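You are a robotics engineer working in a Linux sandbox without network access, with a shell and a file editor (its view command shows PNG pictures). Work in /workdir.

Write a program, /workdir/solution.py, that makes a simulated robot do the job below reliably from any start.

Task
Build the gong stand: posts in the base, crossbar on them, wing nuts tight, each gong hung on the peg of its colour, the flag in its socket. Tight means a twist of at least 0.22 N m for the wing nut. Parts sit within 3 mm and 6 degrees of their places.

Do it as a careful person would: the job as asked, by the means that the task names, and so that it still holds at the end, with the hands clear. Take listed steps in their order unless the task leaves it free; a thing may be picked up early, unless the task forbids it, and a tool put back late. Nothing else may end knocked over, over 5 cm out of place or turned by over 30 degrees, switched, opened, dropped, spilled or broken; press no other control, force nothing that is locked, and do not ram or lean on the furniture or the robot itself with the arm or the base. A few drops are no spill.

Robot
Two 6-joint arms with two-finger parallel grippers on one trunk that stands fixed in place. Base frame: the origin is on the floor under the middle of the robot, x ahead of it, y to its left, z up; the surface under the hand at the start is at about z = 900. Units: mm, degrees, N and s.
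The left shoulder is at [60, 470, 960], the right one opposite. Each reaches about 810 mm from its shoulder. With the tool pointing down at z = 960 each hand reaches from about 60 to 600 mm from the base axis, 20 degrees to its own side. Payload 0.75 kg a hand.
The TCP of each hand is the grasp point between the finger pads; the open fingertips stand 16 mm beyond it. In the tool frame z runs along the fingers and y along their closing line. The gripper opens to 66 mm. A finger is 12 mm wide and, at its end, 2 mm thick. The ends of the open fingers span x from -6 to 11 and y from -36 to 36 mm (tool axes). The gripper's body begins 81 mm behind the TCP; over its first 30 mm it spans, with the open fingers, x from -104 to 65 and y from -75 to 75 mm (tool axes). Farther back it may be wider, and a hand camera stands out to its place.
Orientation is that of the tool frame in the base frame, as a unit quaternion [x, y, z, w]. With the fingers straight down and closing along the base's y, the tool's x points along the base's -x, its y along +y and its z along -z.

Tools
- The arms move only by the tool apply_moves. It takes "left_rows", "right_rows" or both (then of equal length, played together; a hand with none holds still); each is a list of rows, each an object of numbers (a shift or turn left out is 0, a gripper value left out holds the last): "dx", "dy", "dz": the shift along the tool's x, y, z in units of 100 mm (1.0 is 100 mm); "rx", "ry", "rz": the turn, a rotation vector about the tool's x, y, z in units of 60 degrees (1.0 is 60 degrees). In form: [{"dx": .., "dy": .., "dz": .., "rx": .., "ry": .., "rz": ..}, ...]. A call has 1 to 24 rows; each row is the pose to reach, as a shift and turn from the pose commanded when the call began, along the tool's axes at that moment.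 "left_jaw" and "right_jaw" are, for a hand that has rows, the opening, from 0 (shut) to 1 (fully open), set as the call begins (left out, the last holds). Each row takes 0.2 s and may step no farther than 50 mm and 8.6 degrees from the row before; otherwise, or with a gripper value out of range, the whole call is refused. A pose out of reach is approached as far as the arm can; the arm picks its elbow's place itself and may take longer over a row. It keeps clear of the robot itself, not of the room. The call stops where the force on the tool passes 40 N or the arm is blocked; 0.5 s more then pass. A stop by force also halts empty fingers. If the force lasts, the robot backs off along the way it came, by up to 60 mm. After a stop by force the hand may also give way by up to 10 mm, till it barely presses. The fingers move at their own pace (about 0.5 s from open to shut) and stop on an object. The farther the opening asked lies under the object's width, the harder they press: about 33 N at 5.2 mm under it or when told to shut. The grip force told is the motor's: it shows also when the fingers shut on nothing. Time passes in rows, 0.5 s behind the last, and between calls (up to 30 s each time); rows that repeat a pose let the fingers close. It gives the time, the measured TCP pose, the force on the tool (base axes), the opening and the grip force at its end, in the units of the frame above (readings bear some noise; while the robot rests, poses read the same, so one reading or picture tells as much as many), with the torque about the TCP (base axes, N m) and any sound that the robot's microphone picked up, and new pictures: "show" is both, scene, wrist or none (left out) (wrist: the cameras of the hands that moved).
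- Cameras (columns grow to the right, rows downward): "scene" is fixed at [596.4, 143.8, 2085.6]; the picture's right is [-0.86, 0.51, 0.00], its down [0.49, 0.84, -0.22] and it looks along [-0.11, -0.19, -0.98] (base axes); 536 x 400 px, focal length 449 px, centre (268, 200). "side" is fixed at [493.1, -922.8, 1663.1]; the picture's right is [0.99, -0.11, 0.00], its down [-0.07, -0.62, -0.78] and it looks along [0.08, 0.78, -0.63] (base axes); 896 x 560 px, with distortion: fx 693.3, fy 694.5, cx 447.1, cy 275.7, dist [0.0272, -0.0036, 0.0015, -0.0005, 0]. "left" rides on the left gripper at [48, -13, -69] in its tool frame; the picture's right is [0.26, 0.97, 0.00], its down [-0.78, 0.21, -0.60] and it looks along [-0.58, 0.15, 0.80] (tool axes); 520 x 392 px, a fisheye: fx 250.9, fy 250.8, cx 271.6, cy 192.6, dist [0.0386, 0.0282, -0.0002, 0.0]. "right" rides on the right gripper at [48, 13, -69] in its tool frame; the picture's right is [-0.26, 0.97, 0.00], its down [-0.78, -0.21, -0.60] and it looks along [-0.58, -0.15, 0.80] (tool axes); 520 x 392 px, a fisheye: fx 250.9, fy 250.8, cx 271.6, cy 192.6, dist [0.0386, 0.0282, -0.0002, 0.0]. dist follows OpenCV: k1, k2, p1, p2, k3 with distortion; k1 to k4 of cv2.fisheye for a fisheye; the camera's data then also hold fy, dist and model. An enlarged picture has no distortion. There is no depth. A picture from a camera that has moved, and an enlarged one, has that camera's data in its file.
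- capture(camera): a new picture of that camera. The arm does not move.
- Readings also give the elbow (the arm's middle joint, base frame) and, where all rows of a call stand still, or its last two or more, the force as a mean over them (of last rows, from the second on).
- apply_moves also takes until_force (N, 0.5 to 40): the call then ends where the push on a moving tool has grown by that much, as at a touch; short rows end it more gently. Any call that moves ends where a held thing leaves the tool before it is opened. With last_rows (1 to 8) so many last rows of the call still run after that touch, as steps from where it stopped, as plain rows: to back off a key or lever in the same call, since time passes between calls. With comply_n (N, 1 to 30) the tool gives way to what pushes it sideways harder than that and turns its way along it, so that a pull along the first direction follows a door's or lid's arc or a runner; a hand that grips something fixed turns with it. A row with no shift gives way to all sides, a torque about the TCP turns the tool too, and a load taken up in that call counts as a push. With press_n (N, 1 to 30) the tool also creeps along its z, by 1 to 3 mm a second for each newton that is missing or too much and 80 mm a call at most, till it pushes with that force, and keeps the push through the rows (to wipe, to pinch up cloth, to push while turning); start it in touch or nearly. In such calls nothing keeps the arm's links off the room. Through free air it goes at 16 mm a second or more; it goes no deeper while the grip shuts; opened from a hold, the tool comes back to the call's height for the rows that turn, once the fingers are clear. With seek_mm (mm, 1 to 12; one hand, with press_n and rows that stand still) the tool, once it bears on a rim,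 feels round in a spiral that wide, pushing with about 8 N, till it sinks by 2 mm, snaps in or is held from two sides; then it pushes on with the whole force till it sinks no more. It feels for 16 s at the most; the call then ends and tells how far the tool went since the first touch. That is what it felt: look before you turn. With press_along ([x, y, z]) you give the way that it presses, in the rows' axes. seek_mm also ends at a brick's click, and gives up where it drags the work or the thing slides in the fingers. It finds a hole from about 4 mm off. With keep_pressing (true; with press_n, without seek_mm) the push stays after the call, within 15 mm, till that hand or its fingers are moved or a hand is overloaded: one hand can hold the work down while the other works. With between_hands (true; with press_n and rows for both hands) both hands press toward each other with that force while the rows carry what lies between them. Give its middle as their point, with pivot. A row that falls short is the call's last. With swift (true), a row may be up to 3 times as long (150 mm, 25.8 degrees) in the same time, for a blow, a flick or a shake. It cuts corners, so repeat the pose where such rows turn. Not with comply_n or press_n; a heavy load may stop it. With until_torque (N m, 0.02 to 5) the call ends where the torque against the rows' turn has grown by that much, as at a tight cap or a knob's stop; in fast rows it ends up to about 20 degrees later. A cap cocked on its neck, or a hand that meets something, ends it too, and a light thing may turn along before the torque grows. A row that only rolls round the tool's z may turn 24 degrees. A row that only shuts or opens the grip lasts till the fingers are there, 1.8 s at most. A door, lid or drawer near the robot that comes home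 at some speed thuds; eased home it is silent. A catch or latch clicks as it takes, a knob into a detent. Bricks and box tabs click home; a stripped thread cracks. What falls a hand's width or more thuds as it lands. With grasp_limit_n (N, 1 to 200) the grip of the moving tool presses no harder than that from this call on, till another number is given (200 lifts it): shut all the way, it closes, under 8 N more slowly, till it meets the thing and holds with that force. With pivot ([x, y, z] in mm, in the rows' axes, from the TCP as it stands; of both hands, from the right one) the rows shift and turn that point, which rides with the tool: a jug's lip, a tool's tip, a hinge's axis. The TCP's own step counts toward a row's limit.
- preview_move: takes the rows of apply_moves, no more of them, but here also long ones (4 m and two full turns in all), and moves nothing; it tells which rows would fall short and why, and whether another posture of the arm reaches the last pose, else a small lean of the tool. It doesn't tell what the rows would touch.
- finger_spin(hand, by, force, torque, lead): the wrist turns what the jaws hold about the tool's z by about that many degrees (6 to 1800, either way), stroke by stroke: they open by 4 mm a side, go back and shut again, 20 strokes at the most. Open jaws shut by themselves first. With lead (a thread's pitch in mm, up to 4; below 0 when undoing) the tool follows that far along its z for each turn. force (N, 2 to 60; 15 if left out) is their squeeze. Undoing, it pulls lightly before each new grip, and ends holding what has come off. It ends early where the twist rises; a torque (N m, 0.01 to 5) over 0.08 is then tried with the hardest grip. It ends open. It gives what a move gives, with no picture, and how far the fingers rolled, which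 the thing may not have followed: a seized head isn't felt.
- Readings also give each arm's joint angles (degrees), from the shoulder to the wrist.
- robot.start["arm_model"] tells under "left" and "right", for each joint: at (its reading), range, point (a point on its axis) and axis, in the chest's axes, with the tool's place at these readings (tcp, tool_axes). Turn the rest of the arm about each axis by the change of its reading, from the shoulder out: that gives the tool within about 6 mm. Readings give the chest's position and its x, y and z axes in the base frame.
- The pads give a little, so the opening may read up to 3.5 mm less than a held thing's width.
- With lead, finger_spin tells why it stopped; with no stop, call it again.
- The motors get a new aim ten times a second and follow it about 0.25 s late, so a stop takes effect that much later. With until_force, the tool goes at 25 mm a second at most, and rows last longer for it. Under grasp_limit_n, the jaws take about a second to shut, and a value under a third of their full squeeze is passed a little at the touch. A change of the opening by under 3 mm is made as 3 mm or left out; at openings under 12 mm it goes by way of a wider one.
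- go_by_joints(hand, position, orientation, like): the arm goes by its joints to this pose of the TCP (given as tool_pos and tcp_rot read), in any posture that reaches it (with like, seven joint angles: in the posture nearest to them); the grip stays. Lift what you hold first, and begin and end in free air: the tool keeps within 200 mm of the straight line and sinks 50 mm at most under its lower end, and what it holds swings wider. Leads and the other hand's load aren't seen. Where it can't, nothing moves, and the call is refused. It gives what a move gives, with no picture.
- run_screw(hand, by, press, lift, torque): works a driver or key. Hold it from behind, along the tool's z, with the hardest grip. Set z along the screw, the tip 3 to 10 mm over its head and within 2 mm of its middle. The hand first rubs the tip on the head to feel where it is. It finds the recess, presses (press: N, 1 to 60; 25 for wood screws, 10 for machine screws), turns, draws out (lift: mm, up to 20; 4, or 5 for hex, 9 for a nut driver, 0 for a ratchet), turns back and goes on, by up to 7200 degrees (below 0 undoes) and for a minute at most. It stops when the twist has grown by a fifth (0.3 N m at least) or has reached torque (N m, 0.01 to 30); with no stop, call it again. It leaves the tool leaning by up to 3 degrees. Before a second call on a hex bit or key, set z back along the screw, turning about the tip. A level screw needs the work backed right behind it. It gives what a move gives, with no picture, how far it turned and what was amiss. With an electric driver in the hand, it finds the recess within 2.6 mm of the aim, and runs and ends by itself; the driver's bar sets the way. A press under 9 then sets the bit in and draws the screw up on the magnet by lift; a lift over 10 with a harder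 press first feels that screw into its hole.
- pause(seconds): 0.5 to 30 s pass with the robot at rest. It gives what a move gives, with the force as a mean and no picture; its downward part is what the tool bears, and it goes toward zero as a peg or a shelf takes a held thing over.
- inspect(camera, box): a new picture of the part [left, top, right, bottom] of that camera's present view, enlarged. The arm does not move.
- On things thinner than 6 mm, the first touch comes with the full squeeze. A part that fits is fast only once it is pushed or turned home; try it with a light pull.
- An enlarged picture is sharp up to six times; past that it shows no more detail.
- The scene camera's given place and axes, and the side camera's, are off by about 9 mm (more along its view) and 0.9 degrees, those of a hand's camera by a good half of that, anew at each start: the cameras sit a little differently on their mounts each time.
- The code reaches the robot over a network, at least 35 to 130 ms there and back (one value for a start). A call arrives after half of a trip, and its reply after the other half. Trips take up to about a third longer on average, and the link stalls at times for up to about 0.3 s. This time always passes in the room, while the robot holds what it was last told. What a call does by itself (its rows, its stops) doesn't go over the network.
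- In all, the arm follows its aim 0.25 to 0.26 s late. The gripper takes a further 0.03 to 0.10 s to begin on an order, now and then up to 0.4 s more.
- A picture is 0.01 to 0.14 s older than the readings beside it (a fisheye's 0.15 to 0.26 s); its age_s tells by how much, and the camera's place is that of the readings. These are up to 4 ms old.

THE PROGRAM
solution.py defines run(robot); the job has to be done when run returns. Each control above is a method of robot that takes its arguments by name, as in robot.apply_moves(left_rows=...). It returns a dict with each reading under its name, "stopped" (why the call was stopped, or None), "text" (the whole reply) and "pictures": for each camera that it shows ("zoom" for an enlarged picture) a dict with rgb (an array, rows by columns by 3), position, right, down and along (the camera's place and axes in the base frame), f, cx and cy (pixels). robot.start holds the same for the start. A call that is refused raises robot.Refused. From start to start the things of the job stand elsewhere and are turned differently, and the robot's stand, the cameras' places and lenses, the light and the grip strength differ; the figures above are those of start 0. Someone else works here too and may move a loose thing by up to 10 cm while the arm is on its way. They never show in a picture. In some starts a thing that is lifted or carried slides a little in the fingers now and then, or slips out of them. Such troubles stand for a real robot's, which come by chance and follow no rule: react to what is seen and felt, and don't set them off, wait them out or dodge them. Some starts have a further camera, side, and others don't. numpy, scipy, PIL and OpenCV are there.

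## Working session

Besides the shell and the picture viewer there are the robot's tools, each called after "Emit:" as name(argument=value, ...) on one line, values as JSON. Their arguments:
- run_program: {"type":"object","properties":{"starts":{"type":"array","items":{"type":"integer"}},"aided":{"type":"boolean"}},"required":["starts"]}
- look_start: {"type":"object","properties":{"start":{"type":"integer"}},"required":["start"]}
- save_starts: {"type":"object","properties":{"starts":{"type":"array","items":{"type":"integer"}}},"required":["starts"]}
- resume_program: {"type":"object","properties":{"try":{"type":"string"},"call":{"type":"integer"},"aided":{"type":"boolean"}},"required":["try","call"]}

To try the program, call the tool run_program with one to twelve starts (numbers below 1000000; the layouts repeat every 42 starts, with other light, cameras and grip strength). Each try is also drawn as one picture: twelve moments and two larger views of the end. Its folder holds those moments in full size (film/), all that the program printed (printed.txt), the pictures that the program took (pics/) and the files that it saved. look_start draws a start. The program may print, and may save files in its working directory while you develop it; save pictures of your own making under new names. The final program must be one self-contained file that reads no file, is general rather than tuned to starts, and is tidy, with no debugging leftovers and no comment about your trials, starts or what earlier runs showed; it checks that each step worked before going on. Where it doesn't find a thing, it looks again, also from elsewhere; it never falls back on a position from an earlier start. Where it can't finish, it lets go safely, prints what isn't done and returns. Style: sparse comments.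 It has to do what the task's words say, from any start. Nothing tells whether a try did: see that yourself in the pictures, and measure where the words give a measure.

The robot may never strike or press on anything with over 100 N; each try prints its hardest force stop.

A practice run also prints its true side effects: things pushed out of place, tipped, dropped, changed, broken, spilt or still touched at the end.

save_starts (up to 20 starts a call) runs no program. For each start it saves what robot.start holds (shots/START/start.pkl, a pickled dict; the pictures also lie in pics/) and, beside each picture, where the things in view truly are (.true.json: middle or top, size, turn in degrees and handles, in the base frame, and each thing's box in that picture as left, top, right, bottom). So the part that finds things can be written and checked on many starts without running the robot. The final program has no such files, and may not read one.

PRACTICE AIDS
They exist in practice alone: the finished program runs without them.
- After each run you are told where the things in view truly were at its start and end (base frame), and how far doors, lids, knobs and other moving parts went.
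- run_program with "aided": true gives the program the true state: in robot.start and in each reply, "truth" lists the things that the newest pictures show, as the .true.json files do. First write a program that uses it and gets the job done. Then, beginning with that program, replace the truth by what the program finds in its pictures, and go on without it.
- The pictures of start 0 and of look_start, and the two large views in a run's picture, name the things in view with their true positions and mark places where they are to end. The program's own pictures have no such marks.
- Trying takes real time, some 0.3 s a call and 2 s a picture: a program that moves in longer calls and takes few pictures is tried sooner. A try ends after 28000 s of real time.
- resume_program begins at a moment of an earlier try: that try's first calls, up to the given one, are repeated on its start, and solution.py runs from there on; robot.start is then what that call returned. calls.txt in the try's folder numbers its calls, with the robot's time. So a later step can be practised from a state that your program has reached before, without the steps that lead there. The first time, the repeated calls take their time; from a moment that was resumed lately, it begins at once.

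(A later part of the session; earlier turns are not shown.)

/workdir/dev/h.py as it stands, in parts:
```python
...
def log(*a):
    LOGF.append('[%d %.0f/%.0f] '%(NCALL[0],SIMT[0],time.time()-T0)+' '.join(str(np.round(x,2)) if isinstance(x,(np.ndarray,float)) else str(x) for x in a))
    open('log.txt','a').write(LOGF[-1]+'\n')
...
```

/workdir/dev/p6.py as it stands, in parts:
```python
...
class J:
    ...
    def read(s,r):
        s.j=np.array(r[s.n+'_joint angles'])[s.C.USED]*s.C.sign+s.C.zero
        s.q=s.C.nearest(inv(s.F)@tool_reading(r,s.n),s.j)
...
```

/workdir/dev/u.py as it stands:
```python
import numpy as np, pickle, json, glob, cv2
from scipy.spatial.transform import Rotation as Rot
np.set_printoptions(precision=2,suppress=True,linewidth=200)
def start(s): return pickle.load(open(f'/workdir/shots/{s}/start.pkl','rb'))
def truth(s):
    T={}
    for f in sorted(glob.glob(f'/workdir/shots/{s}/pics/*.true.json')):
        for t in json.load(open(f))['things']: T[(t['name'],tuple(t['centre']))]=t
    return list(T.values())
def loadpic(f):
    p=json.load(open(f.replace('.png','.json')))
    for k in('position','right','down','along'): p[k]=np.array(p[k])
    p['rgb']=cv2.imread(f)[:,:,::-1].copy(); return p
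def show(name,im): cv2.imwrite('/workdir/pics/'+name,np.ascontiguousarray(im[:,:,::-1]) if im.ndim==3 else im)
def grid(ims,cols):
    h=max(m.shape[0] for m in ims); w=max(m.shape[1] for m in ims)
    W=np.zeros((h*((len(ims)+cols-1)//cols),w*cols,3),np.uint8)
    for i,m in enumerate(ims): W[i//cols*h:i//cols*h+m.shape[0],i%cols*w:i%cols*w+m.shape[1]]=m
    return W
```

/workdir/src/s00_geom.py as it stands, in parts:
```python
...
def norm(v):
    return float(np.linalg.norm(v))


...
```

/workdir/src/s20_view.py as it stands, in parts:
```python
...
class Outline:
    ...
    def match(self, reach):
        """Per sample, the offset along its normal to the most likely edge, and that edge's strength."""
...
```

View /workdir/pics/m.png

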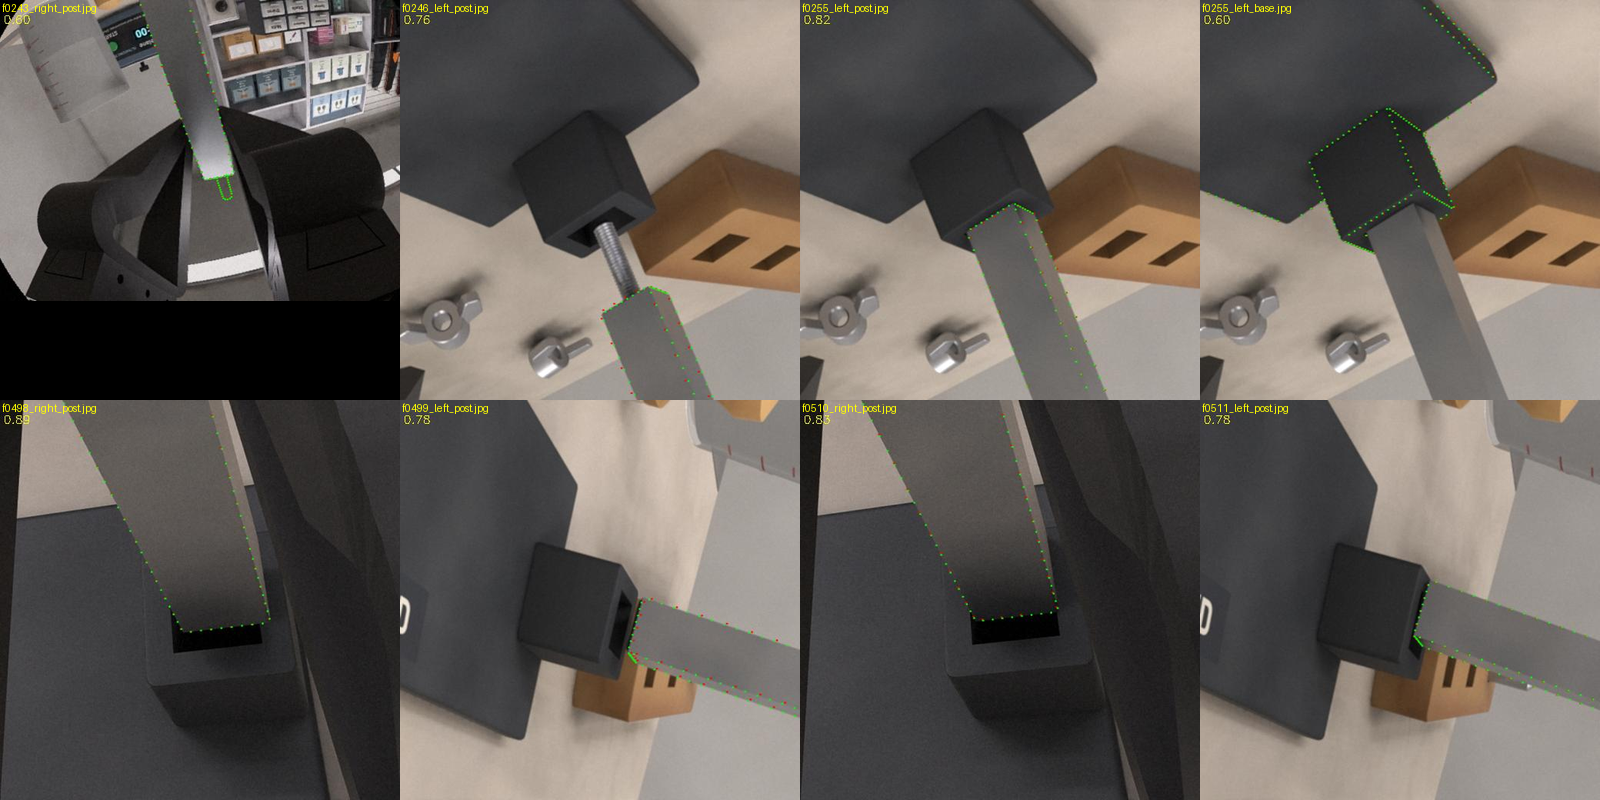

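```bash
cd /workdir/runs/031_start26; awk '$1>=480 && $1<=524 && $2==-1 {printf "%s aim",$1; for(i=3;i<=8;i++) printf " %.1f",$i; printf " | d"; for(i=9;i<=14;i++) printf " %.2f",$i-$(i-6); printf " | F"; for(i=15;i<=17;i++) printf " %.1f",$i; printf " | bias"; for(i=27;i<=32;i++) printf " %.2f",$i; print ""}' moves.txt; python3 - <<'E'
import cv2
a=cv2.imread('h0219.jpg'); b=cv2.imread('h0451.jpg')
import numpy as np
cv2.imwrite('/workdir/pics/m.png',np.vstack([a,b]))
E
```

```text
481 aim 51.5 12.2 108.5 -102.6 44.1 -59.0 | d 0.85 -0.20 3.41 -4.54 1.65 5.54 | F -1.9 -0.9 -0.9 | bias -0.19 0.44 0.56 0.01 0.36 0.13
489 aim 51.4 13.6 110.2 -106.3 44.3 -54.4 | d 0.52 0.18 2.66 -4.78 1.70 5.58 | F -0.7 -0.5 -0.2 | bias -0.19 0.44 0.56 0.01 0.36 0.13
490 aim 51.4 12.7 110.2 -106.4 44.3 -54.4 | d 0.43 1.01 3.20 -5.45 2.07 6.80 | F 0.2 0.6 -1.9 | bias -0.19 0.44 0.56 0.01 0.36 0.13
491 aim 51.4 12.6 110.2 -106.4 44.3 -54.4 | d 0.42 1.08 3.46 -6.21 1.99 7.46 | F 0.0 0.2 -2.4 | bias -0.19 0.44 0.56 0.01 0.36 0.13
492 aim 51.4 12.6 110.2 -106.4 44.3 -54.4 | d 0.44 1.05 3.42 -5.41 1.79 6.43 | F 0.3 -0.8 -1.9 | bias -0.19 0.44 0.56 0.01 0.36 0.13
493 aim 51.4 12.6 110.2 -106.4 44.3 -54.4 | d 0.41 1.03 3.35 -5.25 1.83 6.43 | F 0.5 0.7 -2.4 | bias -0.19 0.44 0.56 0.01 0.36 0.13
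494 aim 51.4 12.6 110.2 -106.4 44.3 -54.4 | d 0.29 0.96 3.42 -6.00 1.40 7.13 | F 0.9 0.6 -2.6 | bias -0.19 0.44 0.56 0.01 0.36 0.13
495 aim 51.6 12.7 110.2 -106.4 44.3 -54.4 | d 0.14 0.88 3.25 -5.94 1.66 6.99 | F -0.1 0.2 -2.1 | bias -0.19 0.44 0.56 0.01 0.36 0.13
496 aim 51.7 12.6 110.2 -106.4 44.3 -54.4 | d 0.02 0.91 3.31 -5.69 1.91 7.04 | F 0.2 -0.8 -1.6 | bias -0.19 0.44 0.56 0.01 0.36 0.13
497 aim 51.9 12.7 110.2 -106.4 44.3 -54.4 | d 0.03 0.84 3.24 -5.49 1.79 6.53 | F 0.3 0.2 -2.3 | bias -0.19 0.44 0.56 0.01 0.36 0.13
500 aim 51.7 13.9 110.3 -106.6 44.3 -54.0 | d 0.23 0.11 3.13 -5.23 2.01 6.43 | F -1.0 -1.9 0.4 | bias -0.19 0.44 0.56 0.01 0.36 0.13
501 aim 51.5 13.2 110.3 -106.6 44.3 -54.0 | d 0.43 0.88 3.04 -5.05 2.12 6.15 | F -0.9 0.1 -0.7 | bias -0.19 0.44 0.56 0.01 0.36 0.13
502 aim 51.4 12.9 110.3 -106.6 44.3 -54.0 | d 0.54 1.07 3.09 -5.42 2.32 6.75 | F 1.6 1.5 -1.6 | bias -0.19 0.44 0.56 0.01 0.36 0.13
503 aim 51.4 12.9 110.3 -106.6 44.3 -54.0 | d 0.51 0.97 3.07 -5.00 2.04 6.41 | F 0.0 0.7 -2.3 | bias -0.19 0.44 0.56 0.01 0.36 0.13
504 aim 51.4 13.0 110.3 -106.6 44.3 -54.0 | d 0.53 0.84 3.04 -4.96 1.82 6.36 | F 0.3 0.0 -3.0 | bias -0.19 0.44 0.56 0.01 0.36 0.13
505 aim 51.4 13.1 110.3 -106.6 44.3 -54.0 | d 0.51 0.77 3.08 -5.07 1.58 6.03 | F 0.0 -0.5 -2.4 | bias -0.19 0.44 0.56 0.01 0.36 0.13
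506 aim 51.4 13.2 110.3 -106.6 44.3 -54.0 | d 0.49 0.63 3.00 -4.86 1.77 5.90 | F -0.8 -1.3 -1.4 | bias -0.19 0.44 0.56 0.01 0.36 0.13
507 aim 51.4 13.4 110.3 -106.6 44.3 -54.0 | d 0.38 0.46 3.05 -5.59 1.40 6.56 | F -0.7 -0.4 -0.8 | bias -0.19 0.44 0.56 0.01 0.36 0.13
508 aim 51.5 13.5 110.3 -106.7 44.3 -54.0 | d 0.29 0.32 3.03 -5.42 1.83 6.48 | F -0.7 -1.9 -1.1 | bias -0.19 0.44 0.56 0.01 0.36 0.13
509 aim 51.6 15.3 111.3 -108.8 45.0 -50.9 | d 0.32 -0.34 2.62 -6.29 2.63 6.67 | F -2.5 -1.3 7.1 | bias -0.19 0.44 0.56 0.01 0.36 0.13
512 aim 51.3 13.0 110.4 -107.1 44.4 -53.5 | d 0.56 1.12 3.54 -5.88 2.34 6.87 | F 0.7 0.2 -1.3 | bias -0.19 0.44 0.56 0.01 0.36 0.13
513 aim 51.3 13.0 110.4 -107.2 44.4 -53.5 | d 0.53 0.98 3.45 -5.13 2.23 6.55 | F -0.3 0.8 -0.9 | bias -0.19 0.44 0.56 0.01 0.36 0.13
514 aim 51.3 13.1 110.4 -107.2 44.4 -53.5 | d 0.51 0.74 3.39 -5.38 1.86 6.50 | F -0.8 -0.3 -0.9 | bias -0.19 0.44 0.56 0.01 0.36 0.13
515 aim 51.3 13.5 110.4 -107.2 44.4 -53.5 | d 0.42 0.31 3.37 -5.32 1.73 6.26 | F -1.2 -1.1 -3.1 | bias -0.19 0.44 0.56 0.01 0.36 0.13
516 aim 51.4 14.0 110.4 -107.2 44.4 -53.5 | d 0.35 -0.01 3.18 -5.35 1.43 6.40 | F -1.0 -1.2 0.1 | bias -0.19 0.44 0.56 0.01 0.36 0.13
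517 aim 51.5 14.0 110.4 -107.2 44.4 -53.5 | d 0.29 0.38 2.95 -5.03 2.17 6.31 | F -0.8 -1.3 0.1 | bias -0.19 0.44 0.56 0.01 0.36 0.13
518 aim 51.5 13.0 110.4 -107.2 44.4 -53.5 | d 0.23 1.13 2.94 -5.38 1.62 6.24 | F 1.1 0.9 -1.9 | bias -0.19 0.44 0.56 0.01 0.36 0.13
519 aim 51.6 13.0 110.4 -107.2 44.4 -53.5 | d 0.10 1.08 3.04 -5.53 1.67 6.36 | F 0.2 -0.2 -2.2 | bias -0.19 0.44 0.56 0.01 0.36 0.13
520 aim 51.7 13.0 110.4 -107.2 44.4 -53.5 | d 0.04 1.08 3.07 -5.47 2.14 6.70 | F 1.2 0.5 -2.3 | bias -0.19 0.44 0.56 0.01 0.36 0.13
521 aim 51.7 15.4 111.3 -109.3 45.1 -50.4 | d 0.04 -0.18 2.19 -5.63 2.73 5.86 | F -1.7 -1.3 6.8 | bias -0.19 0.44 0.56 0.01 0.36 0.13
522 aim 51.8 15.3 111.4 -109.4 45.4 -50.2 | d -0.05 -0.20 2.34 -5.34 2.65 5.81 | F -0.7 -1.4 6.0 | bias -0.19 0.44 0.56 0.01 0.36 0.13
```

```bash
cd /workdir/runs/031_start26; awk '$1>=400 && $1<=481 && $2==-1 {printf "%s aim",$1; for(i=3;i<=8;i++) printf " %.1f",$i; printf " | d"; for(i=9;i<=14;i++) printf " %.2f",$i-$(i-6); printf " | F"; for(i=15;i<=17;i++) printf " %.1f",$i; print ""}' moves.txt | tail -32; ls; sed -n '455,470p' calls.txt | cut -c1-250
```

```text
411 aim 23.0 20.0 109.0 100.6 68.3 -29.2 | d -0.45 0.27 0.90 -0.77 0.03 0.51 | F -2.8 -1.3 0.9
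412 aim 23.0 20.0 109.0 100.6 68.3 -29.2 | d -0.39 0.41 0.80 -0.40 -0.01 0.19 | F -0.6 -1.6 -0.4
417 aim 16.8 26.0 75.8 47.4 71.6 88.7 | d 0.26 0.47 0.93 -0.07 0.25 -0.45 | F -3.9 0.0 0.7
422 aim 30.0 9.7 93.7 -0.1 48.3 116.4 | d -0.20 1.29 -0.12 0.58 0.41 -0.79 | F 2.5 1.1 1.1
423 aim 29.8 12.6 97.9 -0.4 42.7 116.7 | d 0.31 -0.44 -0.55 -0.12 -0.61 -0.16 | F 0.5 2.5 9.4
424 aim 29.8 12.6 97.9 -0.4 42.7 116.7 | d 0.24 -0.43 -0.57 0.14 -0.67 -0.38 | F 0.7 -0.4 -0.2
425 aim 30.0 7.4 96.2 -0.3 47.0 116.6 | d 0.12 -0.43 3.66 0.26 -4.02 -0.39 | F 0.2 0.7 -0.3
430 aim -25.4 -14.2 95.6 -0.1 95.4 -0.0 | d -2.87 -0.83 5.27 2.72 -4.68 -3.20 | F 0.1 0.0 -0.6
432 aim 36.2 -3.8 100.3 2.4 44.5 77.5 | d -0.39 -1.90 4.16 0.29 -3.79 -1.44 | F -0.2 0.0 -0.3
447 aim 32.8 -13.2 112.4 -3.5 46.2 43.1 | d 0.08 -1.34 4.01 0.07 -4.68 -0.21 | F 1.0 2.0 1.1
450 aim -6.0 20.3 88.6 48.5 82.9 142.9 | d -0.39 -0.11 2.91 1.25 -1.52 -4.74 | F -2.2 0.8 -0.7
452 aim 54.9 20.1 80.4 -31.0 81.3 122.7 | d 0.38 -0.56 4.68 -1.10 -3.56 3.06 | F -0.4 0.0 -0.7
455 aim 5.0 34.9 69.1 45.2 96.1 146.0 | d 0.07 -0.48 2.47 -0.10 -1.65 -3.37 | F -2.6 -0.6 -1.1
457 aim 5.0 34.9 69.1 45.2 96.1 146.0 | d 0.04 -0.40 2.31 -0.00 -1.54 -3.32 | F -2.9 -0.4 -0.3
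460 aim 27.0 31.7 68.3 6.4 82.6 -115.3 | d -0.38 -1.54 2.99 0.03 -3.89 -0.70 | F 0.3 0.5 0.8
462 aim 27.2 32.3 70.2 6.3 79.6 -115.1 | d -0.22 -1.34 3.17 0.01 -3.77 -1.06 | F -0.8 -1.0 0.7
463 aim 27.2 32.3 70.2 6.4 79.6 -115.1 | d -0.22 -1.35 3.52 -0.01 -4.27 -1.11 | F -1.8 -0.7 -0.9
464 aim 27.2 32.3 70.2 6.4 79.6 -115.1 | d -0.23 -1.29 3.58 0.06 -4.14 -1.14 | F 0.1 -1.0 -0.6
465 aim 27.2 32.3 70.2 6.4 79.6 -115.1 | d -0.22 -1.32 3.82 0.10 -3.87 -1.13 | F -1.5 -1.5 -0.6
466 aim 27.2 32.3 70.2 6.3 79.6 -115.1 | d -0.22 -1.40 3.93 0.03 -4.15 -1.12 | F -1.7 -1.1 -1.3
467 aim 27.2 32.3 70.2 6.4 79.6 -115.1 | d -0.22 -1.27 3.56 0.00 -3.90 -1.09 | F -2.0 -1.0 -0.2
468 aim 27.2 32.3 70.2 6.4 79.6 -115.1 | d -0.20 -1.33 3.64 -0.01 -4.25 -1.10 | F -0.6 -1.5 -0.2
469 aim 27.2 32.3 70.2 6.4 79.6 -115.1 | d -0.17 -1.25 3.70 -0.12 -3.99 -1.04 | F -1.8 -1.3 -0.5
470 aim 27.2 32.3 70.2 6.5 79.6 -115.1 | d -0.20 -1.31 3.75 -0.03 -3.97 -1.11 | F -1.4 -1.6 0.0
472 aim 27.5 33.2 73.1 6.7 75.7 -115.2 | d -0.21 -1.11 2.77 0.13 -3.67 -1.25 | F -0.6 -0.6 0.6
473 aim 27.5 33.2 73.1 6.5 75.8 -115.2 | d -0.18 -1.09 3.12 0.08 -3.76 -1.05 | F -1.6 -1.6 -0.4
474 aim 27.5 33.2 73.1 6.5 75.8 -115.2 | d -0.18 -1.09 3.13 0.08 -3.93 -1.17 | F 0.0 -0.5 0.4
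475 aim 27.5 33.2 73.1 6.5 75.8 -115.2 | d -0.17 -1.08 3.21 0.17 -4.10 -1.09 | F -1.0 -0.8 -0.4
476 aim 27.5 33.2 73.1 6.5 75.8 -115.2 | d -0.09 -1.12 3.26 0.00 -4.28 -0.97 | F -1.6 0.2 -0.2
477 aim 27.5 33.2 73.1 6.5 75.8 -115.2 | d -0.15 -1.01 3.11 0.16 -3.57 -1.15 | F -2.7 -1.6 -0.6
478 aim 27.4 29.1 71.6 6.5 78.6 -115.4 | d -0.03 -0.06 3.97 0.17 -3.75 -1.26 | F -0.2 0.1 -3.0
481 aim 51.5 12.2 108.5 -102.6 44.1 -59.0 | d 0.85 -0.20 3.41 -4.54 1.65 5.54 | F -1.9 -0.9 -0.9
calls.txt
ck_0.pkl
ck_1.pkl
f0019_scene_base.jpg
f0020_scene_gong_holder.jpg
f0021_scene_post_holder.jpg
f0023_scene_crossbar.jpg
f0025_left_base.jpg
f0025_left_crossbar.jpg
f0025_left_gong_holder.jpg
f0025_left_post_holder.jpg
f0028_left_base.jpg
f0028_left_crossbar.jpg
f0028_left_gong_holder.jpg
f0032_left_base.jpg
f0032_left_crossbar.jpg
f0036_left_base.jpg
f0036_left_crossbar.jpg
f0036_left_gong_holder.jpg
f0040_left_base.jpg
f0040_left_crossbar.jpg
f0040_left_gong_holder.jpg
f0042_left_base.jpg
f0042_left_crossbar.jpg
f0042_left_fingers.jpg
f0042_left_gong_holder.jpg
f0042_left_post_holder.jpg
f0048_right_base.jpg
f0048_right_crossbar.jpg
f0048_right_gong_holder.jpg
f0048_right_post_holder.jpg
f0050_right_base.jpg
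f0050_right_crossbar.jpg
f0050_right_gong_holder.jpg
f0054_right_base.jpg
f0054_right_crossbar.jpg
f0054_right_gong_holder.jpg
f0056_right_base.jpg
f0056_right_crossbar.jpg
f0056_right_post_holder.jpg
f0059_right_base.jpg
f0059_right_crossbar.jpg
f0059_right_gong_holder.jpg
f0059_right_post_holder.jpg
f0063_right_base.jpg
f0063_right_crossbar.jpg
f0063_right_fingers.jpg
f0063_right_gong_holder.jpg
f0063_right_post_holder.jpg
f0069_scene_wing_nut.jpg
f0070_scene_wing_nut.jpg
f0074_right_post.jpg
f0076_right_post.jpg
f0080_right_post.jpg
f0089_right_post.jpg
f0090_right_post.jpg
f0091_right_post.jpg
f0092_scene_post.jpg
f0118_left_post.jpg
f0121_left_post.jpg
f0124_left_post.jpg
f0128_left_post.jpg
f0131_left_post.jpg
f0139_left_post.jpg
f0142_left_post.jpg
f0145_left_base.jpg
f0145_left_post.jpg
f0146_right_base.jpg
f0146_right_post.jpg
f0149_left_base.jpg
f0149_left_post.jpg
f0150_right_base.jpg
f0150_right_post.jpg
f0153_left_base.jpg
f0153_left_post.jpg
f0154_right_base.jpg
f0154_right_post.jpg
f0167_left_base.jpg
f0167_left_post.jpg
f0168_right_base.jpg
f0168_right_post.jpg
f0173_left_base.jpg
f0173_left_post.jpg
f0174_right_base.jpg
f0174_right_post.jpg
f0178_left_base.jpg
f0178_left_post.jpg
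f0179_right_base.jpg
f0179_right_post.jpg
f0184_right_post.jpg
f0186_right_post.jpg
f0191_right_post.jpg
f0202_scene_post_holder.jpg
f0205_right_post.jpg
f0219_right_post.jpg
f0222_right_post.jpg
f0227_right_post.jpg
f0229_right_post.jpg
f0237_right_post.jpg
f0243_right_post.jpg
f0246_left_base.jpg
f0246_left_post.jpg
f0250_left_base.jpg
f0250_left_post.jpg
f0255_left_base.jpg
f0255_left_post.jpg
f0261_left_base.jpg
f0261_left_post.jpg
f0269_left_base.jpg
f0269_left_post.jpg
f0276_left_base.jpg
f0276_left_post.jpg
f0289_left_base.jpg
f0289_left_post.jpg
f0302_left_base.jpg
f0302_left_post.jpg
f0310_left_base.jpg
f0310_left_post.jpg
f0313_right_post.jpg
f0316_left_base.jpg
f0316_left_post.jpg
f0319_left_base.jpg
f0319_left_post.jpg
f0325_left_base.jpg
f0337_left_base.jpg
f0341_left_base.jpg
f0341_left_post.jpg
f0347_left_base.jpg
f0347_left_post.jpg
f0354_left_base.jpg
f0354_left_post.jpg
f0358_left_base.jpg
f0358_left_post.jpg
f0366_left_base.jpg
f0366_left_post.jpg
f0373_left_base.jpg
f0373_left_post.jpg
f0379_left_base.jpg
f0379_left_post.jpg
f0386_right_post.jpg
f0391_left_post.jpg
f0395_left_post.jpg
f0401_left_post.jpg
f0404_left_post.jpg
f0407_right_post.jpg
f0410_right_post.jpg
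f0415_right_post.jpg
f0418_right_post.jpg
f0419_right_post.jpg
f0420_right_post.jpg
f0431_scene_base.jpg
f0433_right_post.jpg
f0451_right_post.jpg
f0453_right_post.jpg
f0456_right_post.jpg
f0461_right_post.jpg
f0471_right_post.jpg
f0479_right_post.jpg
f0482_right_post.jpg
f0487_right_base.jpg
f0487_right_post.jpg
f0488_left_base.jpg
f0488_left_post.jpg
f0498_right_base.jpg
f0498_right_post.jpg
f0499_left_base.jpg
f0499_left_post.jpg
f0510_right_base.jpg
f0510_right_post.jpg
f0511_left_base.jpg
f0511_left_post.jpg
f0523_right_base.jpg
f0523_right_post.jpg
f0524_left_base.jpg
f0524_left_post.jpg
f0536_right_base.jpg
f0536_right_post.jpg
f0537_left_base.jpg
f0537_left_post.jpg
f0549_right_base.jpg
f0549_right_post.jpg
f0550_left_base.jpg
f0550_left_post.jpg
f0562_right_base.jpg
f0562_right_post.jpg
f0563_left_base.jpg
f0563_left_post.jpg
f0575_right_base.jpg
f0575_right_post.jpg
f0576_left_base.jpg
f0576_left_post.jpg
f0588_right_base.jpg
f0588_right_post.jpg
f0589_left_base.jpg
f0589_left_post.jpg
film
film.png
fits.pkl
h0118.jpg
h0118.pkl
h0219.jpg
h0219.pkl
h0451.jpg
h0451.pkl
log.txt
moves.txt
pics
printed.txt
solution.py
top0018.jpg
top0018.pkl
top0113.jpg
top0113.pkl
top0214.jpg
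top0214.pkl
top0446.jpg
top0446.pkl
455 829.8 s apply_moves
456 829.9 s inspect
457 832.6 s apply_moves
458 838.3 s apply_moves
459 843.7 s apply_moves
460 847.7 s apply_moves
461 847.8 s inspect
462 849.1 s apply_moves
463 850.1 s apply_moves
464 851.1 s apply_moves
465 852.1 s apply_moves
466 853.2 s apply_moves
467 854.2 s apply_moves
468 855.3 s apply_moves
469 856.3 s apply_moves
470 857.3 s apply_moves
```

```bash
cd /workdir/runs; python3 - <<'E'
import numpy as np,glob
# dead-zone desyncs in all recent runs: free-air misses
for f in sorted(glob.glob('03*_start*/moves.txt')+glob.glob('029_start*/moves.txt')):
    m=np.loadtxt(f)
    for side in (1,-1):
        r=m[m[:,1]==side]; d=r[:,8:14]-r[:,2:8]; big=(np.abs(d)>[2,3.5,3,3,3,3]).any(1)&(np.linalg.norm(r[:,14:17],axis=1)<4)
        if big.sum()>2: print(f,side,big.sum(),r[big,0].astype(int)[:14],d[big][0].round(1))
E
```

```text
029_start15/moves.txt 1 108 [769 770 771 772 773 774 775 776 777 779 780 781 783 784] [-0.5 -0.4  0.   3.7 -1.1 -4.3]
029_start16/moves.txt 1 5 [1056 1061 1067 1073 1081] [-48.7  23.2   2.  -41.7 -95.5 -74. ]
029_start16/moves.txt -1 4 [784 786 790 793] [-7.4 -5.7  1.3  5.7 17.   4.9]
030_start16/moves.txt -1 20 [658 659 679 682 683 684 686 690 691 701 707 708 748 749] [ 0.2  0.8  3.2 -0.  -1.3 -0.6]
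031_start26/moves.txt -1 113 [425 430 432 447 450 452 455 457 460 462 463 464 465 466] [ 0.1 -0.4  3.7  0.3 -4.  -0.4]
```

View /workdir/pics/m.png

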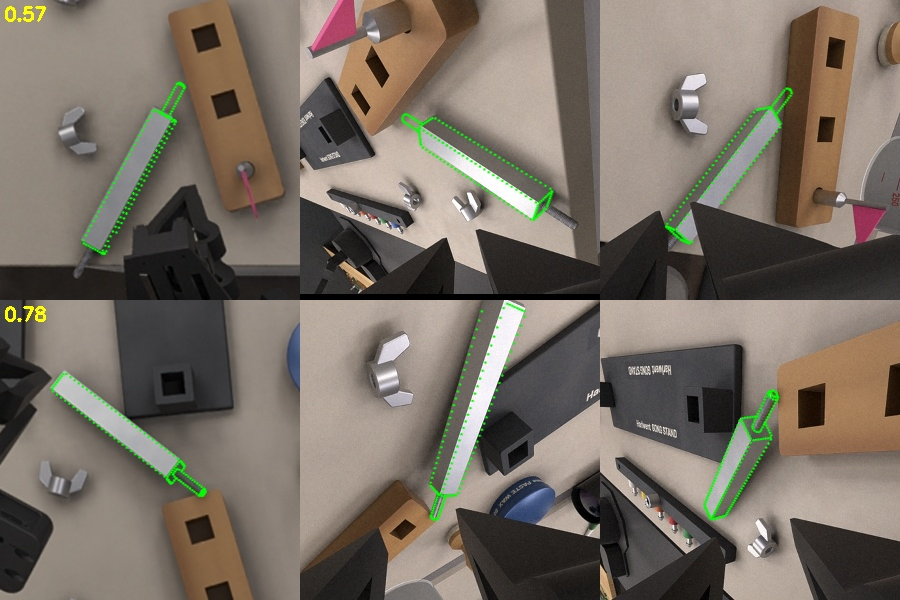

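```bash
cd /workdir/dev; cat t8.py t9.py off.py ed.py; ls ../runs/031*/h*.pkl | wc -l
```

```text
exec(open('/workdir/dev/off.py').read())
from u import show,grid
def overlay(clues,W):
    ims=[]
    for c in clues:
        v=c.whole; im=v.rgb.copy(); k=1
        m=v.pixels(c.spot).round().astype(int); h=int(75*v.scale(c.spot)); im=cv2.getRectSubPix(im,(2*h,2*h),tuple(map(float,m))); k=300/(2*h); im=cv2.resize(im,(300,300),interpolation=cv2.INTER_CUBIC)
        for p in Outline(v,[(c.kind.shape,W)],c.screens,c.spot).uv: cv2.circle(im,tuple(int(x*16) for x in (p-m+h)*k),12,(0,255,0),-1,cv2.LINE_AA,4)
        ims.append(im)
    return ims
def crop(p,spot,h=95):
    v=View(p); m=v.pixels(spot).round().astype(int); p=dict(p); p['rgb']=cv2.getRectSubPix(p['rgb'],(2*h+1,2*h+1),tuple(map(float,m))); p['cx']+=h-m[0]; p['cy']+=h-m[1]; return View(p)
if __name__=='__main__':
  ims=[]
  for run,tag,col,spot,tops in (('030_start12','7','blue',(446,-78,920),(668,674,676)),('030_start12','12','orange',(462,372,925),(965,971,973)),('030_start16','10','yellow',(500,265,926),(996,1002,1004))):
    w=ck(run,tag); g=w.gongs[col]; g.found=False; spot=np.array(spot,float)
    screens=[(t.kind.shape,t.W) for t in w.things if t.found]
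    t0=time.time()
    clues=[Clue(crop(pickle.load(open('/workdir/runs/%s/top%04d.pkl'%(run,n),'rb')),spot),g.kind,spot,screens) for n in tops]
    print([ (c.view.T[:3,3]-spot).round() for c in clues],time.time()-t0)
    ps=likely_poses(clues); print(time.time()-t0)
    rs=sorted([agreement(clues,W) for W in ps],key=COST,reverse=True); print(time.time()-t0)
    for q,W in rs: print('%.2f'%q,at(W,g.kind.centre).round(),W[:3,1].round(2),W[:3,2].round(2))
    ims+=overlay(clues,rs[0][1])
  show('m.png',grid(ims,3))
exec(open('/workdir/dev/t8.py').read().split("if __name__")[0])
def survey_of(w,run,n):
    global top_view
    p=pickle.load(open('/workdir/runs/%s/top%04d.pkl'%(run,n),'rb'))
    for a in w.arms: a.joints.read=np.array([25.0*a.side,-14,96,0,95,0]); a.joints.nudge(0)
    top_view=lambda *a:View(p); return Survey(w)
if __name__=='__main__':
  ims=[]
  for run,tag,f,last,n in (('030_start12','7',lambda w:w.gongs['blue'],(352,-55,0),668),('030_start12','12',lambda w:w.gongs['orange'],(439,286,0),965),('030_start16','10',lambda w:w.gongs['yellow'],(500,275,0),996),
        ('030_start16','10',lambda w:w.gongs['white'],(500,275,0),996),('030_start16','3',lambda w:w.nuts[0],(420,-60,0),394)):
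    w=ck(run,tag); g=f(w); g.found=g.mounted=False
    s=survey_of(w,run,n); t0=time.time(); print(g.name,[x.round().tolist() for x in s.spots(g,np.array(last))],time.time()-t0)
    ims.append((255*s.likeness(g,s.screens,0,3)**2*tinted(100*s.ratio,g.kind.tint)).astype(np.uint8)[100:1100,50:550,None].repeat(3,2)[::2,::2])
  show('m.png',grid(ims,5))
import sys; sys.path.insert(0,'/workdir/dev'); exec(open('/workdir/dev/lib.py').read())
import os; os.makedirs('/tmp/off',exist_ok=True); os.chdir('/tmp/off')
exec(open('/workdir/dev/h.py').read())
def ck(run,tag): return restore(None,glob.glob('/workdir/runs/%s*/ck_%s.pkl'%(run,tag))[0])[0]
def log(*a): print(*[np.round(x,2) if isinstance(x,(np.ndarray,float)) else x for x in a])
import glob
def sub(f,a,b,n=1):
    f=glob.glob('/workdir/src/s%s*'%f)[0] if f[0]!='/' else f
    s=open(f).read(); assert a in s,(f,a); open(f,'w').write(s.replace(a,b,n))
141
```

```bash
cd /workdir/runs; for s in 25 27 28; do echo == $s; grep -v "  fit" 031_start$s/log.txt | grep -v "seat \|CHECKP\|second_look\|locate\|is_at" | awk '/STEP 3/{f=1} f' | sed 's/array//g; s/\.0//g' | cut -c1-170 | head -64; done
```

```text
== 25
[362 642/1239] STEP 3 a wing nut on its stud
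[362 642/1247] plan 8.5s wing nut ('right', 7.6, ([ 0., -1., -0.]), ([ 0., 10., 22.])) ('right', 13.9, ([ 0., -1., -0.]), ([ 0., 10., 22.]))
[370 669/1275] closed right wing nut 34.3 35
[372 671/1286] plan 5.8s wing nut ('right', 0, ([-0., -1.,  0.]), ([ 0., 10., 22.])) ('right', 14.7, ([-0., -1.,  0.]), ([ 0., 10., 22.]))
[376 692/1318] FORCED DROP wing nut [ 562. -170. 1032.]
[379 696/1324] TROUBLE Slipped the wing nut slipped from the right hand review<send<_send2<_send4<play<follow<travel<go<enter<start_nut<attempt<attempt 
[379 696/1324] STEP 3 a wing nut on its stud
[381 699/1327] shed 2.8s right None
[396 708/1353] spots scene wing nut [ 562. -168. 1035.] [[446, -140, 912], [450, -101, 912], [453, -62, 912], [396, -101, 912]]
[401 726/1373] HUNT 0.23 4s [ 446. -140.  912.] [ 458. -113.  915.] [-1. -0.  0.]
[406 740/1391] HUNT -05 4s [ 450. -101.  912.] [464. -96. 907.] [-0.9  0.4  0.1]
[411 754/1412] HUNT -0.11 6s [453. -62. 912.] [470. -57. 904.] [-1.  0.  0.]
[413 762/1421] spots right wing nut [ 562. -168. 1035.] [[521, -120, 919], [524, -79, 919], [457, -40, 911], [645, -318, 909]]
[418 777/1442] HUNT 00 6s [ 521. -120.  919.] [ 524. -125.  908.] [-0.9 -0.3  0.4]
[423 793/1463] HUNT -02 5s [524. -79. 919.] [530. -81. 907.] [-0.9 -0.4  0.1]
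[428 810/1491] HUNT 0.17 6s [ 645. -318.  909.] [ 668. -335.  917.] [ 0.7  0.3 -0.7]
[430 819/1502] spots right wing nut [ 562. -168. 1035.] []
[432 824/1508] spots right wing nut [ 562. -168. 1035.] []
[434 828/1514] spots right wing nut [ 562. -168. 1035.] [[517, -121, 918], [444, -148, 912], [446, -116, 912], [498, -2, 917]]
[439 840/1532] HUNT 0.19 5s [498.  -2. 917.] [507.  26. 929.] [ 0.7 -0.1 -0.7]
[443 854/1552] HUNT 0.56 4s [ 389. -100.  912.] [ 394. -105.  907.] [ 0.   0.8 -0.5]
[449 876/1580] refind 252.9s  wing nut None [ 393. -105.  907.]
[449 876/1589] plan 9.2s wing nut
[449 876/1597] plan 8.3s wing nut
[449 876/1597] RAKE wing nut [ 393. -105.  907.]
[458 910/1631] TROUBLE Lost the wing nut is not where it was thought to be rake<rake<bring<fetch<start_nut<attempt<attempt 
[458 910/1631] STEP 3 a wing nut on its stud
[473 918/1653] spots scene wing nut [393. -75. 907.] [[392, -79, 912], [453, -64, 912], [449, -105, 912], [446, -143, 912]]
[478 934/1676] HUNT 0.55 4s [392. -79. 912.] [392. -82. 908.] [ 0.  -0.9 -0.5]
[483 952/1696] refind 64s  wing nut None [392. -82. 907.]
[483 952/1703] plan 7.3s wing nut
[483 952/1711] plan 7.7s wing nut
[483 952/1711] RAKE wing nut [392. -82. 907.]
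[492 984/1744] TROUBLE Lost the wing nut is not where it was thought to be rake<rake<bring<fetch<start_nut<attempt<attempt 
[492 984/1744] STEP 4 a wing nut on its stud
[507 993/1768] spots scene wing nut [419. -97. 907.] [[427, -92, 912], [446, -142, 912], [459, -11, 912], [464, 33, 912]]
[512 1013/1788] HUNT 0.59 3s [427. -92. 912.] [413. -93. 908.] [ 0.   0.9 -0.5]
[516 1024/1798] refind 54.7s  wing nut None [414. -93. 908.]
[516 1024/1802] plan 3.2s wing nut ('right', 14.5, ([ 0. , -0.9, -0.5]), ([ 0., 11., 19.])) ('right', 2.8, ([ 0. , -0.9, -0.5]), ([ 0., 11., 19.]))
[530 1048/1826] closed right wing nut 34.3 35
[532 1050/1833] plan 2.7s wing nut ('right', 0, ([-0. , -0.9, -0.5]), ([-0., 11., 18.])) ('right', 2.6, ([-0. , -0.9, -0.5]), ([-0., 11., 18.]))
[553 1085/1897] STEP 3 a wing nut on its stud
[553 1085/1905] plan 8.8s wing nut
[553 1085/1917] plan 12s wing nut
[553 1085/1917] RAKE wing nut [415. -93. 908.]
[563 1128/1959] TROUBLE Lost the wing nut is not where it was thought to be rake<rake<bring<fetch<start_nut<attempt<attempt 
[563 1128/1959] STEP 3 a wing nut on its stud
[581 1148/1987] spots scene wing nut [389. -50. 908.] [[401, -56, 912], [454, -58, 912], [459, -15, 912], [450, -102, 912]]
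[586 1165/2006] HUNT 0.60 4s [401. -56. 912.] [399. -57. 907.] [-0.2 -1.  -0. ]
[591 1179/2019] refind 59.7s  wing nut None [399. -57. 908.]
[591 1179/2031] plan 11.6s wing nut
[591 1179/2042] plan 11s wing nut
[591 1179/2042] RAKE wing nut [399. -57. 908.]
[602 1226/2083] TROUBLE Lost the wing nut is not where it was thought to be rake<rake<bring<fetch<start_nut<attempt<attempt 
== 27
[233 415/812] STEP 3 a wing nut on its stud
[233 415/819] plan 6.8s wing nut ('right', 8.1, ([ 0., -1., -0.]), ([ 0., 10., 14.])) ('right', 8.1, ([ 0., -1., -0.]), ([ 0., 10., 14.]))
[245 444/865] closed right wing nut 34.2 35
[247 446/876] plan 5.6s wing nut ('right', 0, ([ 0., -1., -0.]), ([-0.,  9., 13.])) ('right', 7.5, ([ 0., -1., -0.]), ([-0.,  9., 13.]))
[252 472/918] FORCED DROP wing nut [ 506.   66. 1076.]
[255 475/923] TROUBLE Slipped the wing nut slipped from the right hand review<send<_send2<_send4<play<follow<travel<go<enter<start_nut<attempt<attempt 
[255 475/923] STEP 3 a wing nut on its stud
[257 478/926] shed 3.2s right None
[275 491/958] spots scene wing nut [ 506.   67. 1079.] [[551, 45, 919], [478, 53, 912], [480, 6, 912], [482, -44, 912]]
[279 504/979] HUNT 0.65 5s [551.  45. 919.] [556.  47. 916.] [ 0.2 -1.   0. ]
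[284 524/1007] refind 81s  wing nut None [557.  48. 916.]
[284 524/1015] plan 7.3s wing nut
[284 524/1022] plan 7.5s wing nut
[284 524/1022] RAKE wing nut [557.  48. 916.]
[284 524/1024] TROUBLE Trouble no hand gets at the wing nut rake<rake<bring<fetch<start_nut<attempt<attempt 
[284 524/1024] STEP 3 a wing nut on its stud
[284 524/1031] plan 7s wing nut
[284 524/1038] plan 7.1s wing nut
[284 524/1038] RAKE wing nut [557.  48. 916.]
[284 524/1040] TROUBLE Trouble no hand gets at the wing nut rake<rake<bring<fetch<start_nut<attempt<attempt 
[284 524/1040] STEP 4 a wing nut on its stud
[284 524/1044] plan 4.4s wing nut ('right', 6.7, ([ 0., -1., -0.]), ([ 0., 10., 14.])) ('right', 3, ([ 0., -1., -0.]), ([ 0., 10., 14.]))
[291 566/1090] closed right wing nut 34.2 35
[293 567/1098] plan 4.1s wing nut ('right', 0, ([-0., -1.,  0.]), ([ 0.,  9., 14.])) ('right', 2.8, ([-0., -1.,  0.]), ([ 0.,  9., 14.]))
[294 576/1110] FORCED DROP wing nut [ 452. -235. 1039.]
[297 580/1115] TROUBLE Slipped the wing nut slipped from the right hand review<send<_send2<_send4<play<follow<travel<go<enter<start_nut<attempt<attempt 
[297 580/1115] STEP 4 a wing nut on its stud
[299 582/1118] shed 3.3s right None
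[316 600/1155] spots scene wing nut [ 453. -235. 1041.] [[491, -293, 934], [465, -307, 912], [498, -341, 934], [367, -414, 912]]
[320 612/1172] HUNT 0.21 4s [ 491. -293.  934.] [ 472. -273.  954.] [ 0.5 -0.8  0.3]
[324 623/1187] HUNT 0.11 5s [ 465. -307.  912.] [ 464. -283.  913.] [1.  0.  0.1]
[329 638/1207] HUNT 0.21 5s [ 498. -341.  934.] [ 478. -363.  915.] [-1.  -0.2 -0.1]
[331 645/1217] spots right wing nut [ 453. -235. 1041.] []
[333 648/1222] spots right wing nut [ 453. -235. 1041.] []
[335 651/1227] spots right wing nut [ 453. -235. 1041.] []
[337 655/1233] spots right wing nut [ 453. -235. 1041.] []
[339 658/1239] spots right wing nut [ 453. -235. 1041.] [[483, -298, 934], [464, -340, 912], [481, -169, 911], [480, -133, 910]]
[343 669/1257] HUNT 0.19 4s [ 464. -340.  912.] [ 466. -314.  917.] [-1.  -0.   0.1]
[348 684/1282] HUNT 05 5s [ 481. -169.  911.] [ 504. -185.  897.] [0.2 1.  0.2]
[353 697/1300] HUNT -03 4s [ 480. -133.  910.] [ 490. -110.  905.] [-0.8 -0.4  0.5]
[356 707/1314] spots left wing nut [ 453. -235. 1041.] [[465, 44, 911], [502, 52, 918]]
[360 718/1332] HUNT 0.18 5s [465.  44. 911.] [488.  28. 915.] [-0.8 -0.5 -0. ]
[365 734/1354] HUNT 0.18 6s [502.  52. 918.] [527.  33. 934.] [-0.7  0.6  0.3]
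[367 742/1363] spots left wing nut [ 453. -235. 1041.] [[455, 12, 911]]
[373 758/1385] HUNT 0.21 6s [455.  12. 911.] [474.   3. 918.] [ 0.8 -0.5 -0.4]
[375 767/1394] spots left wing nut [ 453. -235. 1041.] [[466, 67, 908]]
[377 772/1402] spots left wing nut [ 453. -235. 1041.] [[471, -257, 906], [324, -186, 906], [314, -263, 906], [491, -404, 927]]
[382 784/1423] HUNT 01 5s [ 471. -257.  906.] [ 468. -282.  907.] [ 0.6 -0.   0.8]
[387 798/1443] HUNT 0.20 4s [ 324. -186.  906.] [ 314. -160.  913.] [-0.7  0.7  0.1]
[392 811/1460] HUNT 0.20 4s [ 314. -263.  906.] [ 307. -255.  927.] [ 0.6 -0.7  0.4]
[392 811/1460] STEP 4 a wing nut on its stud
[408 826/1487] spots scene wing nut [ 453. -235. 1041.] [[491, -293, 934], [465, -306, 912], [497, -341, 934], [367, -414, 912]]
[413 840/1505] HUNT 0.18 4s [ 491. -293.  934.] [ 502. -274.  922.] [0.5 0.5 0.7]
[418 853/1526] HUNT 0.23 5s [ 465. -306.  912.] [ 463. -329.  925.] [-0.8 -0.5  0.3]
[423 866/1547] HUNT 0.18 5s [ 497. -341.  934.] [ 474. -353.  920.] [-1.  -0.1  0.1]
[425 874/1557] spots right wing nut [ 453. -235. 1041.] [[463, -301, 911], [487, -287, 934], [467, -342, 911], [483, -163, 912]]
[430 884/1572] HUNT 0.14 4s [ 467. -342.  911.] [ 473. -317.  911.] [ 0.6 -0.1  0.8]
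[435 898/1590] HUNT 01 4s [ 483. -163.  912.] [ 500. -181.  902.] [0.3 0.9 0.1]
[440 911/1611] HUNT 07 4s [ 506. -182.  919.] [ 501. -181.  903.] [0.3 1.  0. ]
[442 920/1623] spots right wing nut [ 453. -235. 1041.] [[498, -62, 917], [508, -182, 919], [483, -153, 912], [548, -66, 917]]
[447 931/1641] HUNT 07 4s [498. -62. 917.] [492. -64. 908.] [-0.3 -0.3  0.9]
[452 949/1666] HUNT 0.17 4s [548. -66. 917.] [554. -89. 916.] [-0.8 -0.3  0.5]
[457 967/1689] HUNT 05 3s [495. -14. 916.] [491. -11. 905.] [-0.7  0.7  0.3]
[459 975/1699] spots right wing nut [ 453. -235. 1041.] [[466, -331, 912], [496, -348, 934], [473, -388, 912], [499, -63, 915]]
== 28
[352 612/1217] STEP 3 a wing nut on its stud
[352 612/1225] plan 8.1s wing nut ('right', 6.4, ([ 0., -1., -0.]), ([ 0., 10., 14.])) ('right', 6.4, ([ 0., -1., -0.]), ([ 0., 10., 14.]))
[360 634/1250] closed right wing nut 34.3 35
[362 636/1263] plan 8.3s wing nut ('right', 0, ([-0., -1.,  0.]), ([ 0.,  9., 13.])) ('right', 6.5, ([-0., -1.,  0.]), ([ 0.,  9., 13.]))
[364 655/1289] FORCED DROP wing nut [ 410.  -11. 1128.]
[367 659/1294] TROUBLE Slipped the wing nut slipped from the right hand review<send<_send2<_send4<play<follow<travel<go<enter<start_nut<attempt<attempt 
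[367 659/1294] STEP 3 a wing nut on its stud
[369 662/1296] shed 2.6s right None
[388 674/1340] spots scene wing nut [ 411.  -11. 1130.] [[421, -7, 918], [426, -70, 918], [374, -67, 918], [369, -7, 918]]
[393 700/1366] HUNT 04 3s [421.  -7. 918.] [423.  -1. 910.] [ 0.7 -0.4  0.6]
[397 711/1385] HUNT 0.20 5s [426. -70. 918.] [429. -73. 916.] [0.9 0.3 0.2]
[402 726/1406] HUNT 0.17 6s [374. -67. 918.] [359. -54. 910.] [-0.5 -0.8  0.2]
[404 736/1417] spots right wing nut [ 411.  -11. 1130.] [[369, -46, 919], [422, -37, 919], [453, 109, 910], [423, -63, 919]]
[409 750/1437] HUNT 08 5s [422. -37. 919.] [424. -35. 910.] [-0.9 -0.3 -0. ]
[414 766/1458] HUNT 0.56 5s [453. 109. 910.] [456. 112. 907.] [-0.2  1.   0. ]
[416 777/1474] refind 178.2s  wing nut None [456. 113. 908.]
[416 777/1484] plan 10s wing nut
[416 777/1494] plan 9.9s wing nut
[416 777/1494] RAKE wing nut [456. 113. 908.]
[425 813/1533] TROUBLE Lost the wing nut is not where it was thought to be rake<rake<bring<fetch<start_nut<attempt<attempt 
[425 813/1533] STEP 3 a wing nut on its stud
[445 831/1577] spots scene wing nut [448.  84. 908.] [[450, 92, 912], [421, -6, 918], [422, -31, 918], [426, -71, 918]]
[450 853/1606] HUNT 0.68 4s [450.  92. 912.] [449.  89. 908.] [ 0.3 -1.   0. ]
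[458 881/1638] refind 104.5s  wing nut None [449.  90. 907.]
[458 881/1646] plan 7.8s wing nut
[458 881/1653] plan 7.7s wing nut
[458 881/1653] RAKE wing nut [449.  90. 907.]
[458 881/1657] TROUBLE Trouble no hand gets at the wing nut rake<rake<bring<fetch<start_nut<attempt<attempt 
[458 881/1657] STEP 4 a wing nut on its stud
[458 881/1665] plan 7.6s wing nut
[458 881/1673] plan 8.3s wing nut
[458 881/1673] RAKE wing nut [ 480. -408.  908.]
[468 926/1730] TROUBLE Lost the wing nut is not where it was thought to be rake<rake<bring<fetch<start_nut<attempt<attempt 
[468 926/1730] STEP 4 a wing nut on its stud
[489 946/1773] spots scene wing nut [ 465. -382.  909.] [[478, -391, 911], [426, -70, 918]]
[494 968/1795] HUNT 0.62 4s [ 478. -391.  911.] [ 475. -397.  909.] [-0.3 -1.  -0. ]
[499 985/1815] refind 84.5s  wing nut None [ 475. -397.  908.]
[499 985/1822] plan 7s wing nut
[499 985/1828] plan 6.6s wing nut
[499 985/1828] RAKE wing nut [ 475. -397.  908.]
[499 985/1840] TROUBLE Trouble no hand gets at the wing nut rake<rake<bring<fetch<start_nut<attempt<attempt 
[499 985/1840] STEP 4 a wing nut on its stud
[499 985/1846] plan 5.9s wing nut
[499 985/1853] plan 6.6s wing nut
[499 985/1853] RAKE wing nut [ 475. -397.  908.]
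[499 985/1866] TROUBLE Trouble no hand gets at the wing nut rake<rake<bring<fetch<start_nut<attempt<attempt 
[499 985/1866] STEP 3 a wing nut on its stud
[499 985/1875] plan 8.7s wing nut
[499 985/1884] plan 8.6s wing nut
[499 985/1884] RAKE wing nut [450.  90. 907.]
[499 985/1888] TROUBLE Trouble no hand gets at the wing nut rake<rake<bring<fetch<start_nut<attempt<attempt 
[499 985/1888] STEP 3 a wing nut on its stud
[499 985/1897] plan 9s wing nut
[499 985/1909] plan 11.5s wing nut
[499 985/1909] RAKE wing nut [450.  90. 907.]
[499 985/1915] TROUBLE Trouble no hand gets at the wing nut rake<rake<bring<fetch<start_nut<attempt<attempt 
```

```bash
cd /workdir/runs; for d in 027* 028* 029* 030* 031*; do [ -f $d/log.txt ] && python3 - $d <<'E'
import sys,re
L=open(sys.argv[1]+'/log.txt').read().split('\n'); last=None; forced=False
for i,l in enumerate(L):
    m=re.match(r'\[(\d+) (\d+)/',l)
    if not m: continue
    t=int(m.group(2))
    if '] closed' in l: last=(t,l.split('] ')[1][:40]); forced=False
    if 'FORCED' in l: forced=True
    if 'TROUBLE Slipped' in l and not forced:
        nxt=[x for x in L[i:i+60] if 'spots' in x or 'is_at' in x or 'refind' in x][:1]
        print(sys.argv[1],m.group(1),'dt',t-last[0],last[1][7:],'|',l.split('hand ')[1][:70].replace('send<_send2<_send4<',''),'|',nxt[0].split('] ',1)[1][:80] if nxt else '')
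E
done
```

```text
027_start5 279 dt 1 right wing nut 34.3 35 | send<_send2<play<line<pick<bring<fetch<start_nut | refind 42.7s  wing nut
027_start5 348 dt 31 right wing nut 33.4 35 | send<_send2<play<line<hover<g<enter<start_nut | refind 28.5s  wing nut
027_start7 956 dt 2 left green gong 18.8 20 | send<_send2<play<line<pick<bring<fetch<hang_gong | TROUBLE Trouble the green gong is nowhere to be seen locate<g<refind<g
028_start1 586 dt 22 right blue gong 22.9 24 | send<_send2<play<travel<go<enter<hang_gong | refind 19.6s  blue gong
029_start15 166 dt 6 right crossbar 17.8 18 | play<travel<go<pass_to<bring<lay_bar<attempt<attemp | refind 25.5s  crossbar None [340.  45. 914.]
029_start19 926 dt 34 right green gong 18.7 20 | play<line<settle<hover<enter<hang_gong<attempt<atte | is_at 4.5s  green gong crossbar  False [ 452. -159. 1012.] [ 454.  -88. 1033.]
029_start19 927 dt 35 right green gong 18.7 20 | play<travel<go<shed<attempt<attempt  | is_at 4.5s  green gong crossbar  False [ 452. -159. 1012.] [ 454.  -88. 1033.]
029_start19 964 dt 7 right green gong 18.7 20 | play<travel<go<enter<hang_gong<attempt<attempt  | refind 25.7s  green gong None [ 383. -109.  902.]
029_start9 75 dt 8 right post 15.4 16 | play<travel<go<enter<set_post<attempt<attempt  | TROUBLE Trouble the post is nowhere to be seen locate<refind<attempt<attempt 
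030_start12 651 dt 29 right blue gong 22.9 24 | review<play<follow<travel<go<enter<hang_gong<attemp | TROUBLE Trouble the blue gong is nowhere to be seen locate<refind<attempt<attemp
030_start12 756 dt 1 left white gong 19.1 20 | review<play<line<pick<bring<fetch<hang_gong<attempt | is_at 4.1s  white gong gong holder  True [371. 295. 943.] [408. 290. 908.]
030_start12 947 dt 6 left orange gong 19.1 20 | review<play<follow<travel<go<enter<hang_gong<attemp | TROUBLE Trouble the orange gong is nowhere to be seen locate<refind<attempt<atte
030_start16 371 dt 10 left wing nut 33.8 35 | review<play<follow<travel<go<enter<start_nut<attemp | refind 25.8s  wing nut None [409. -77. 911.]
030_start16 969 dt 2 left yellow gong 19.2 20 | review<play<line<pick<bring<fetch<hang_gong<attempt | is_at 4.2s  yellow gong gong holder  False [500. 275. 975.] [465. 333. 908.]
031_start26 421 dt 12 right post 15.2 16 | check_held<enter<set_post<attempt<attempt  | is_at 6.8s  post base  False [ 445. -243.  978.] [445. -60. 917.]
```

```bash
cd /workdir/runs; python3 - <<'E'
import cv2,numpy as np
ims=[cv2.imread(f)[150:1110,60:520] for f in ('031_start25/top0396.jpg','031_start27/top0316.jpg','031_start28/top0388.jpg')]
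cv2.imwrite('/workdir/pics/m.png',np.hstack(ims))
E
```

```text
(no output)
```

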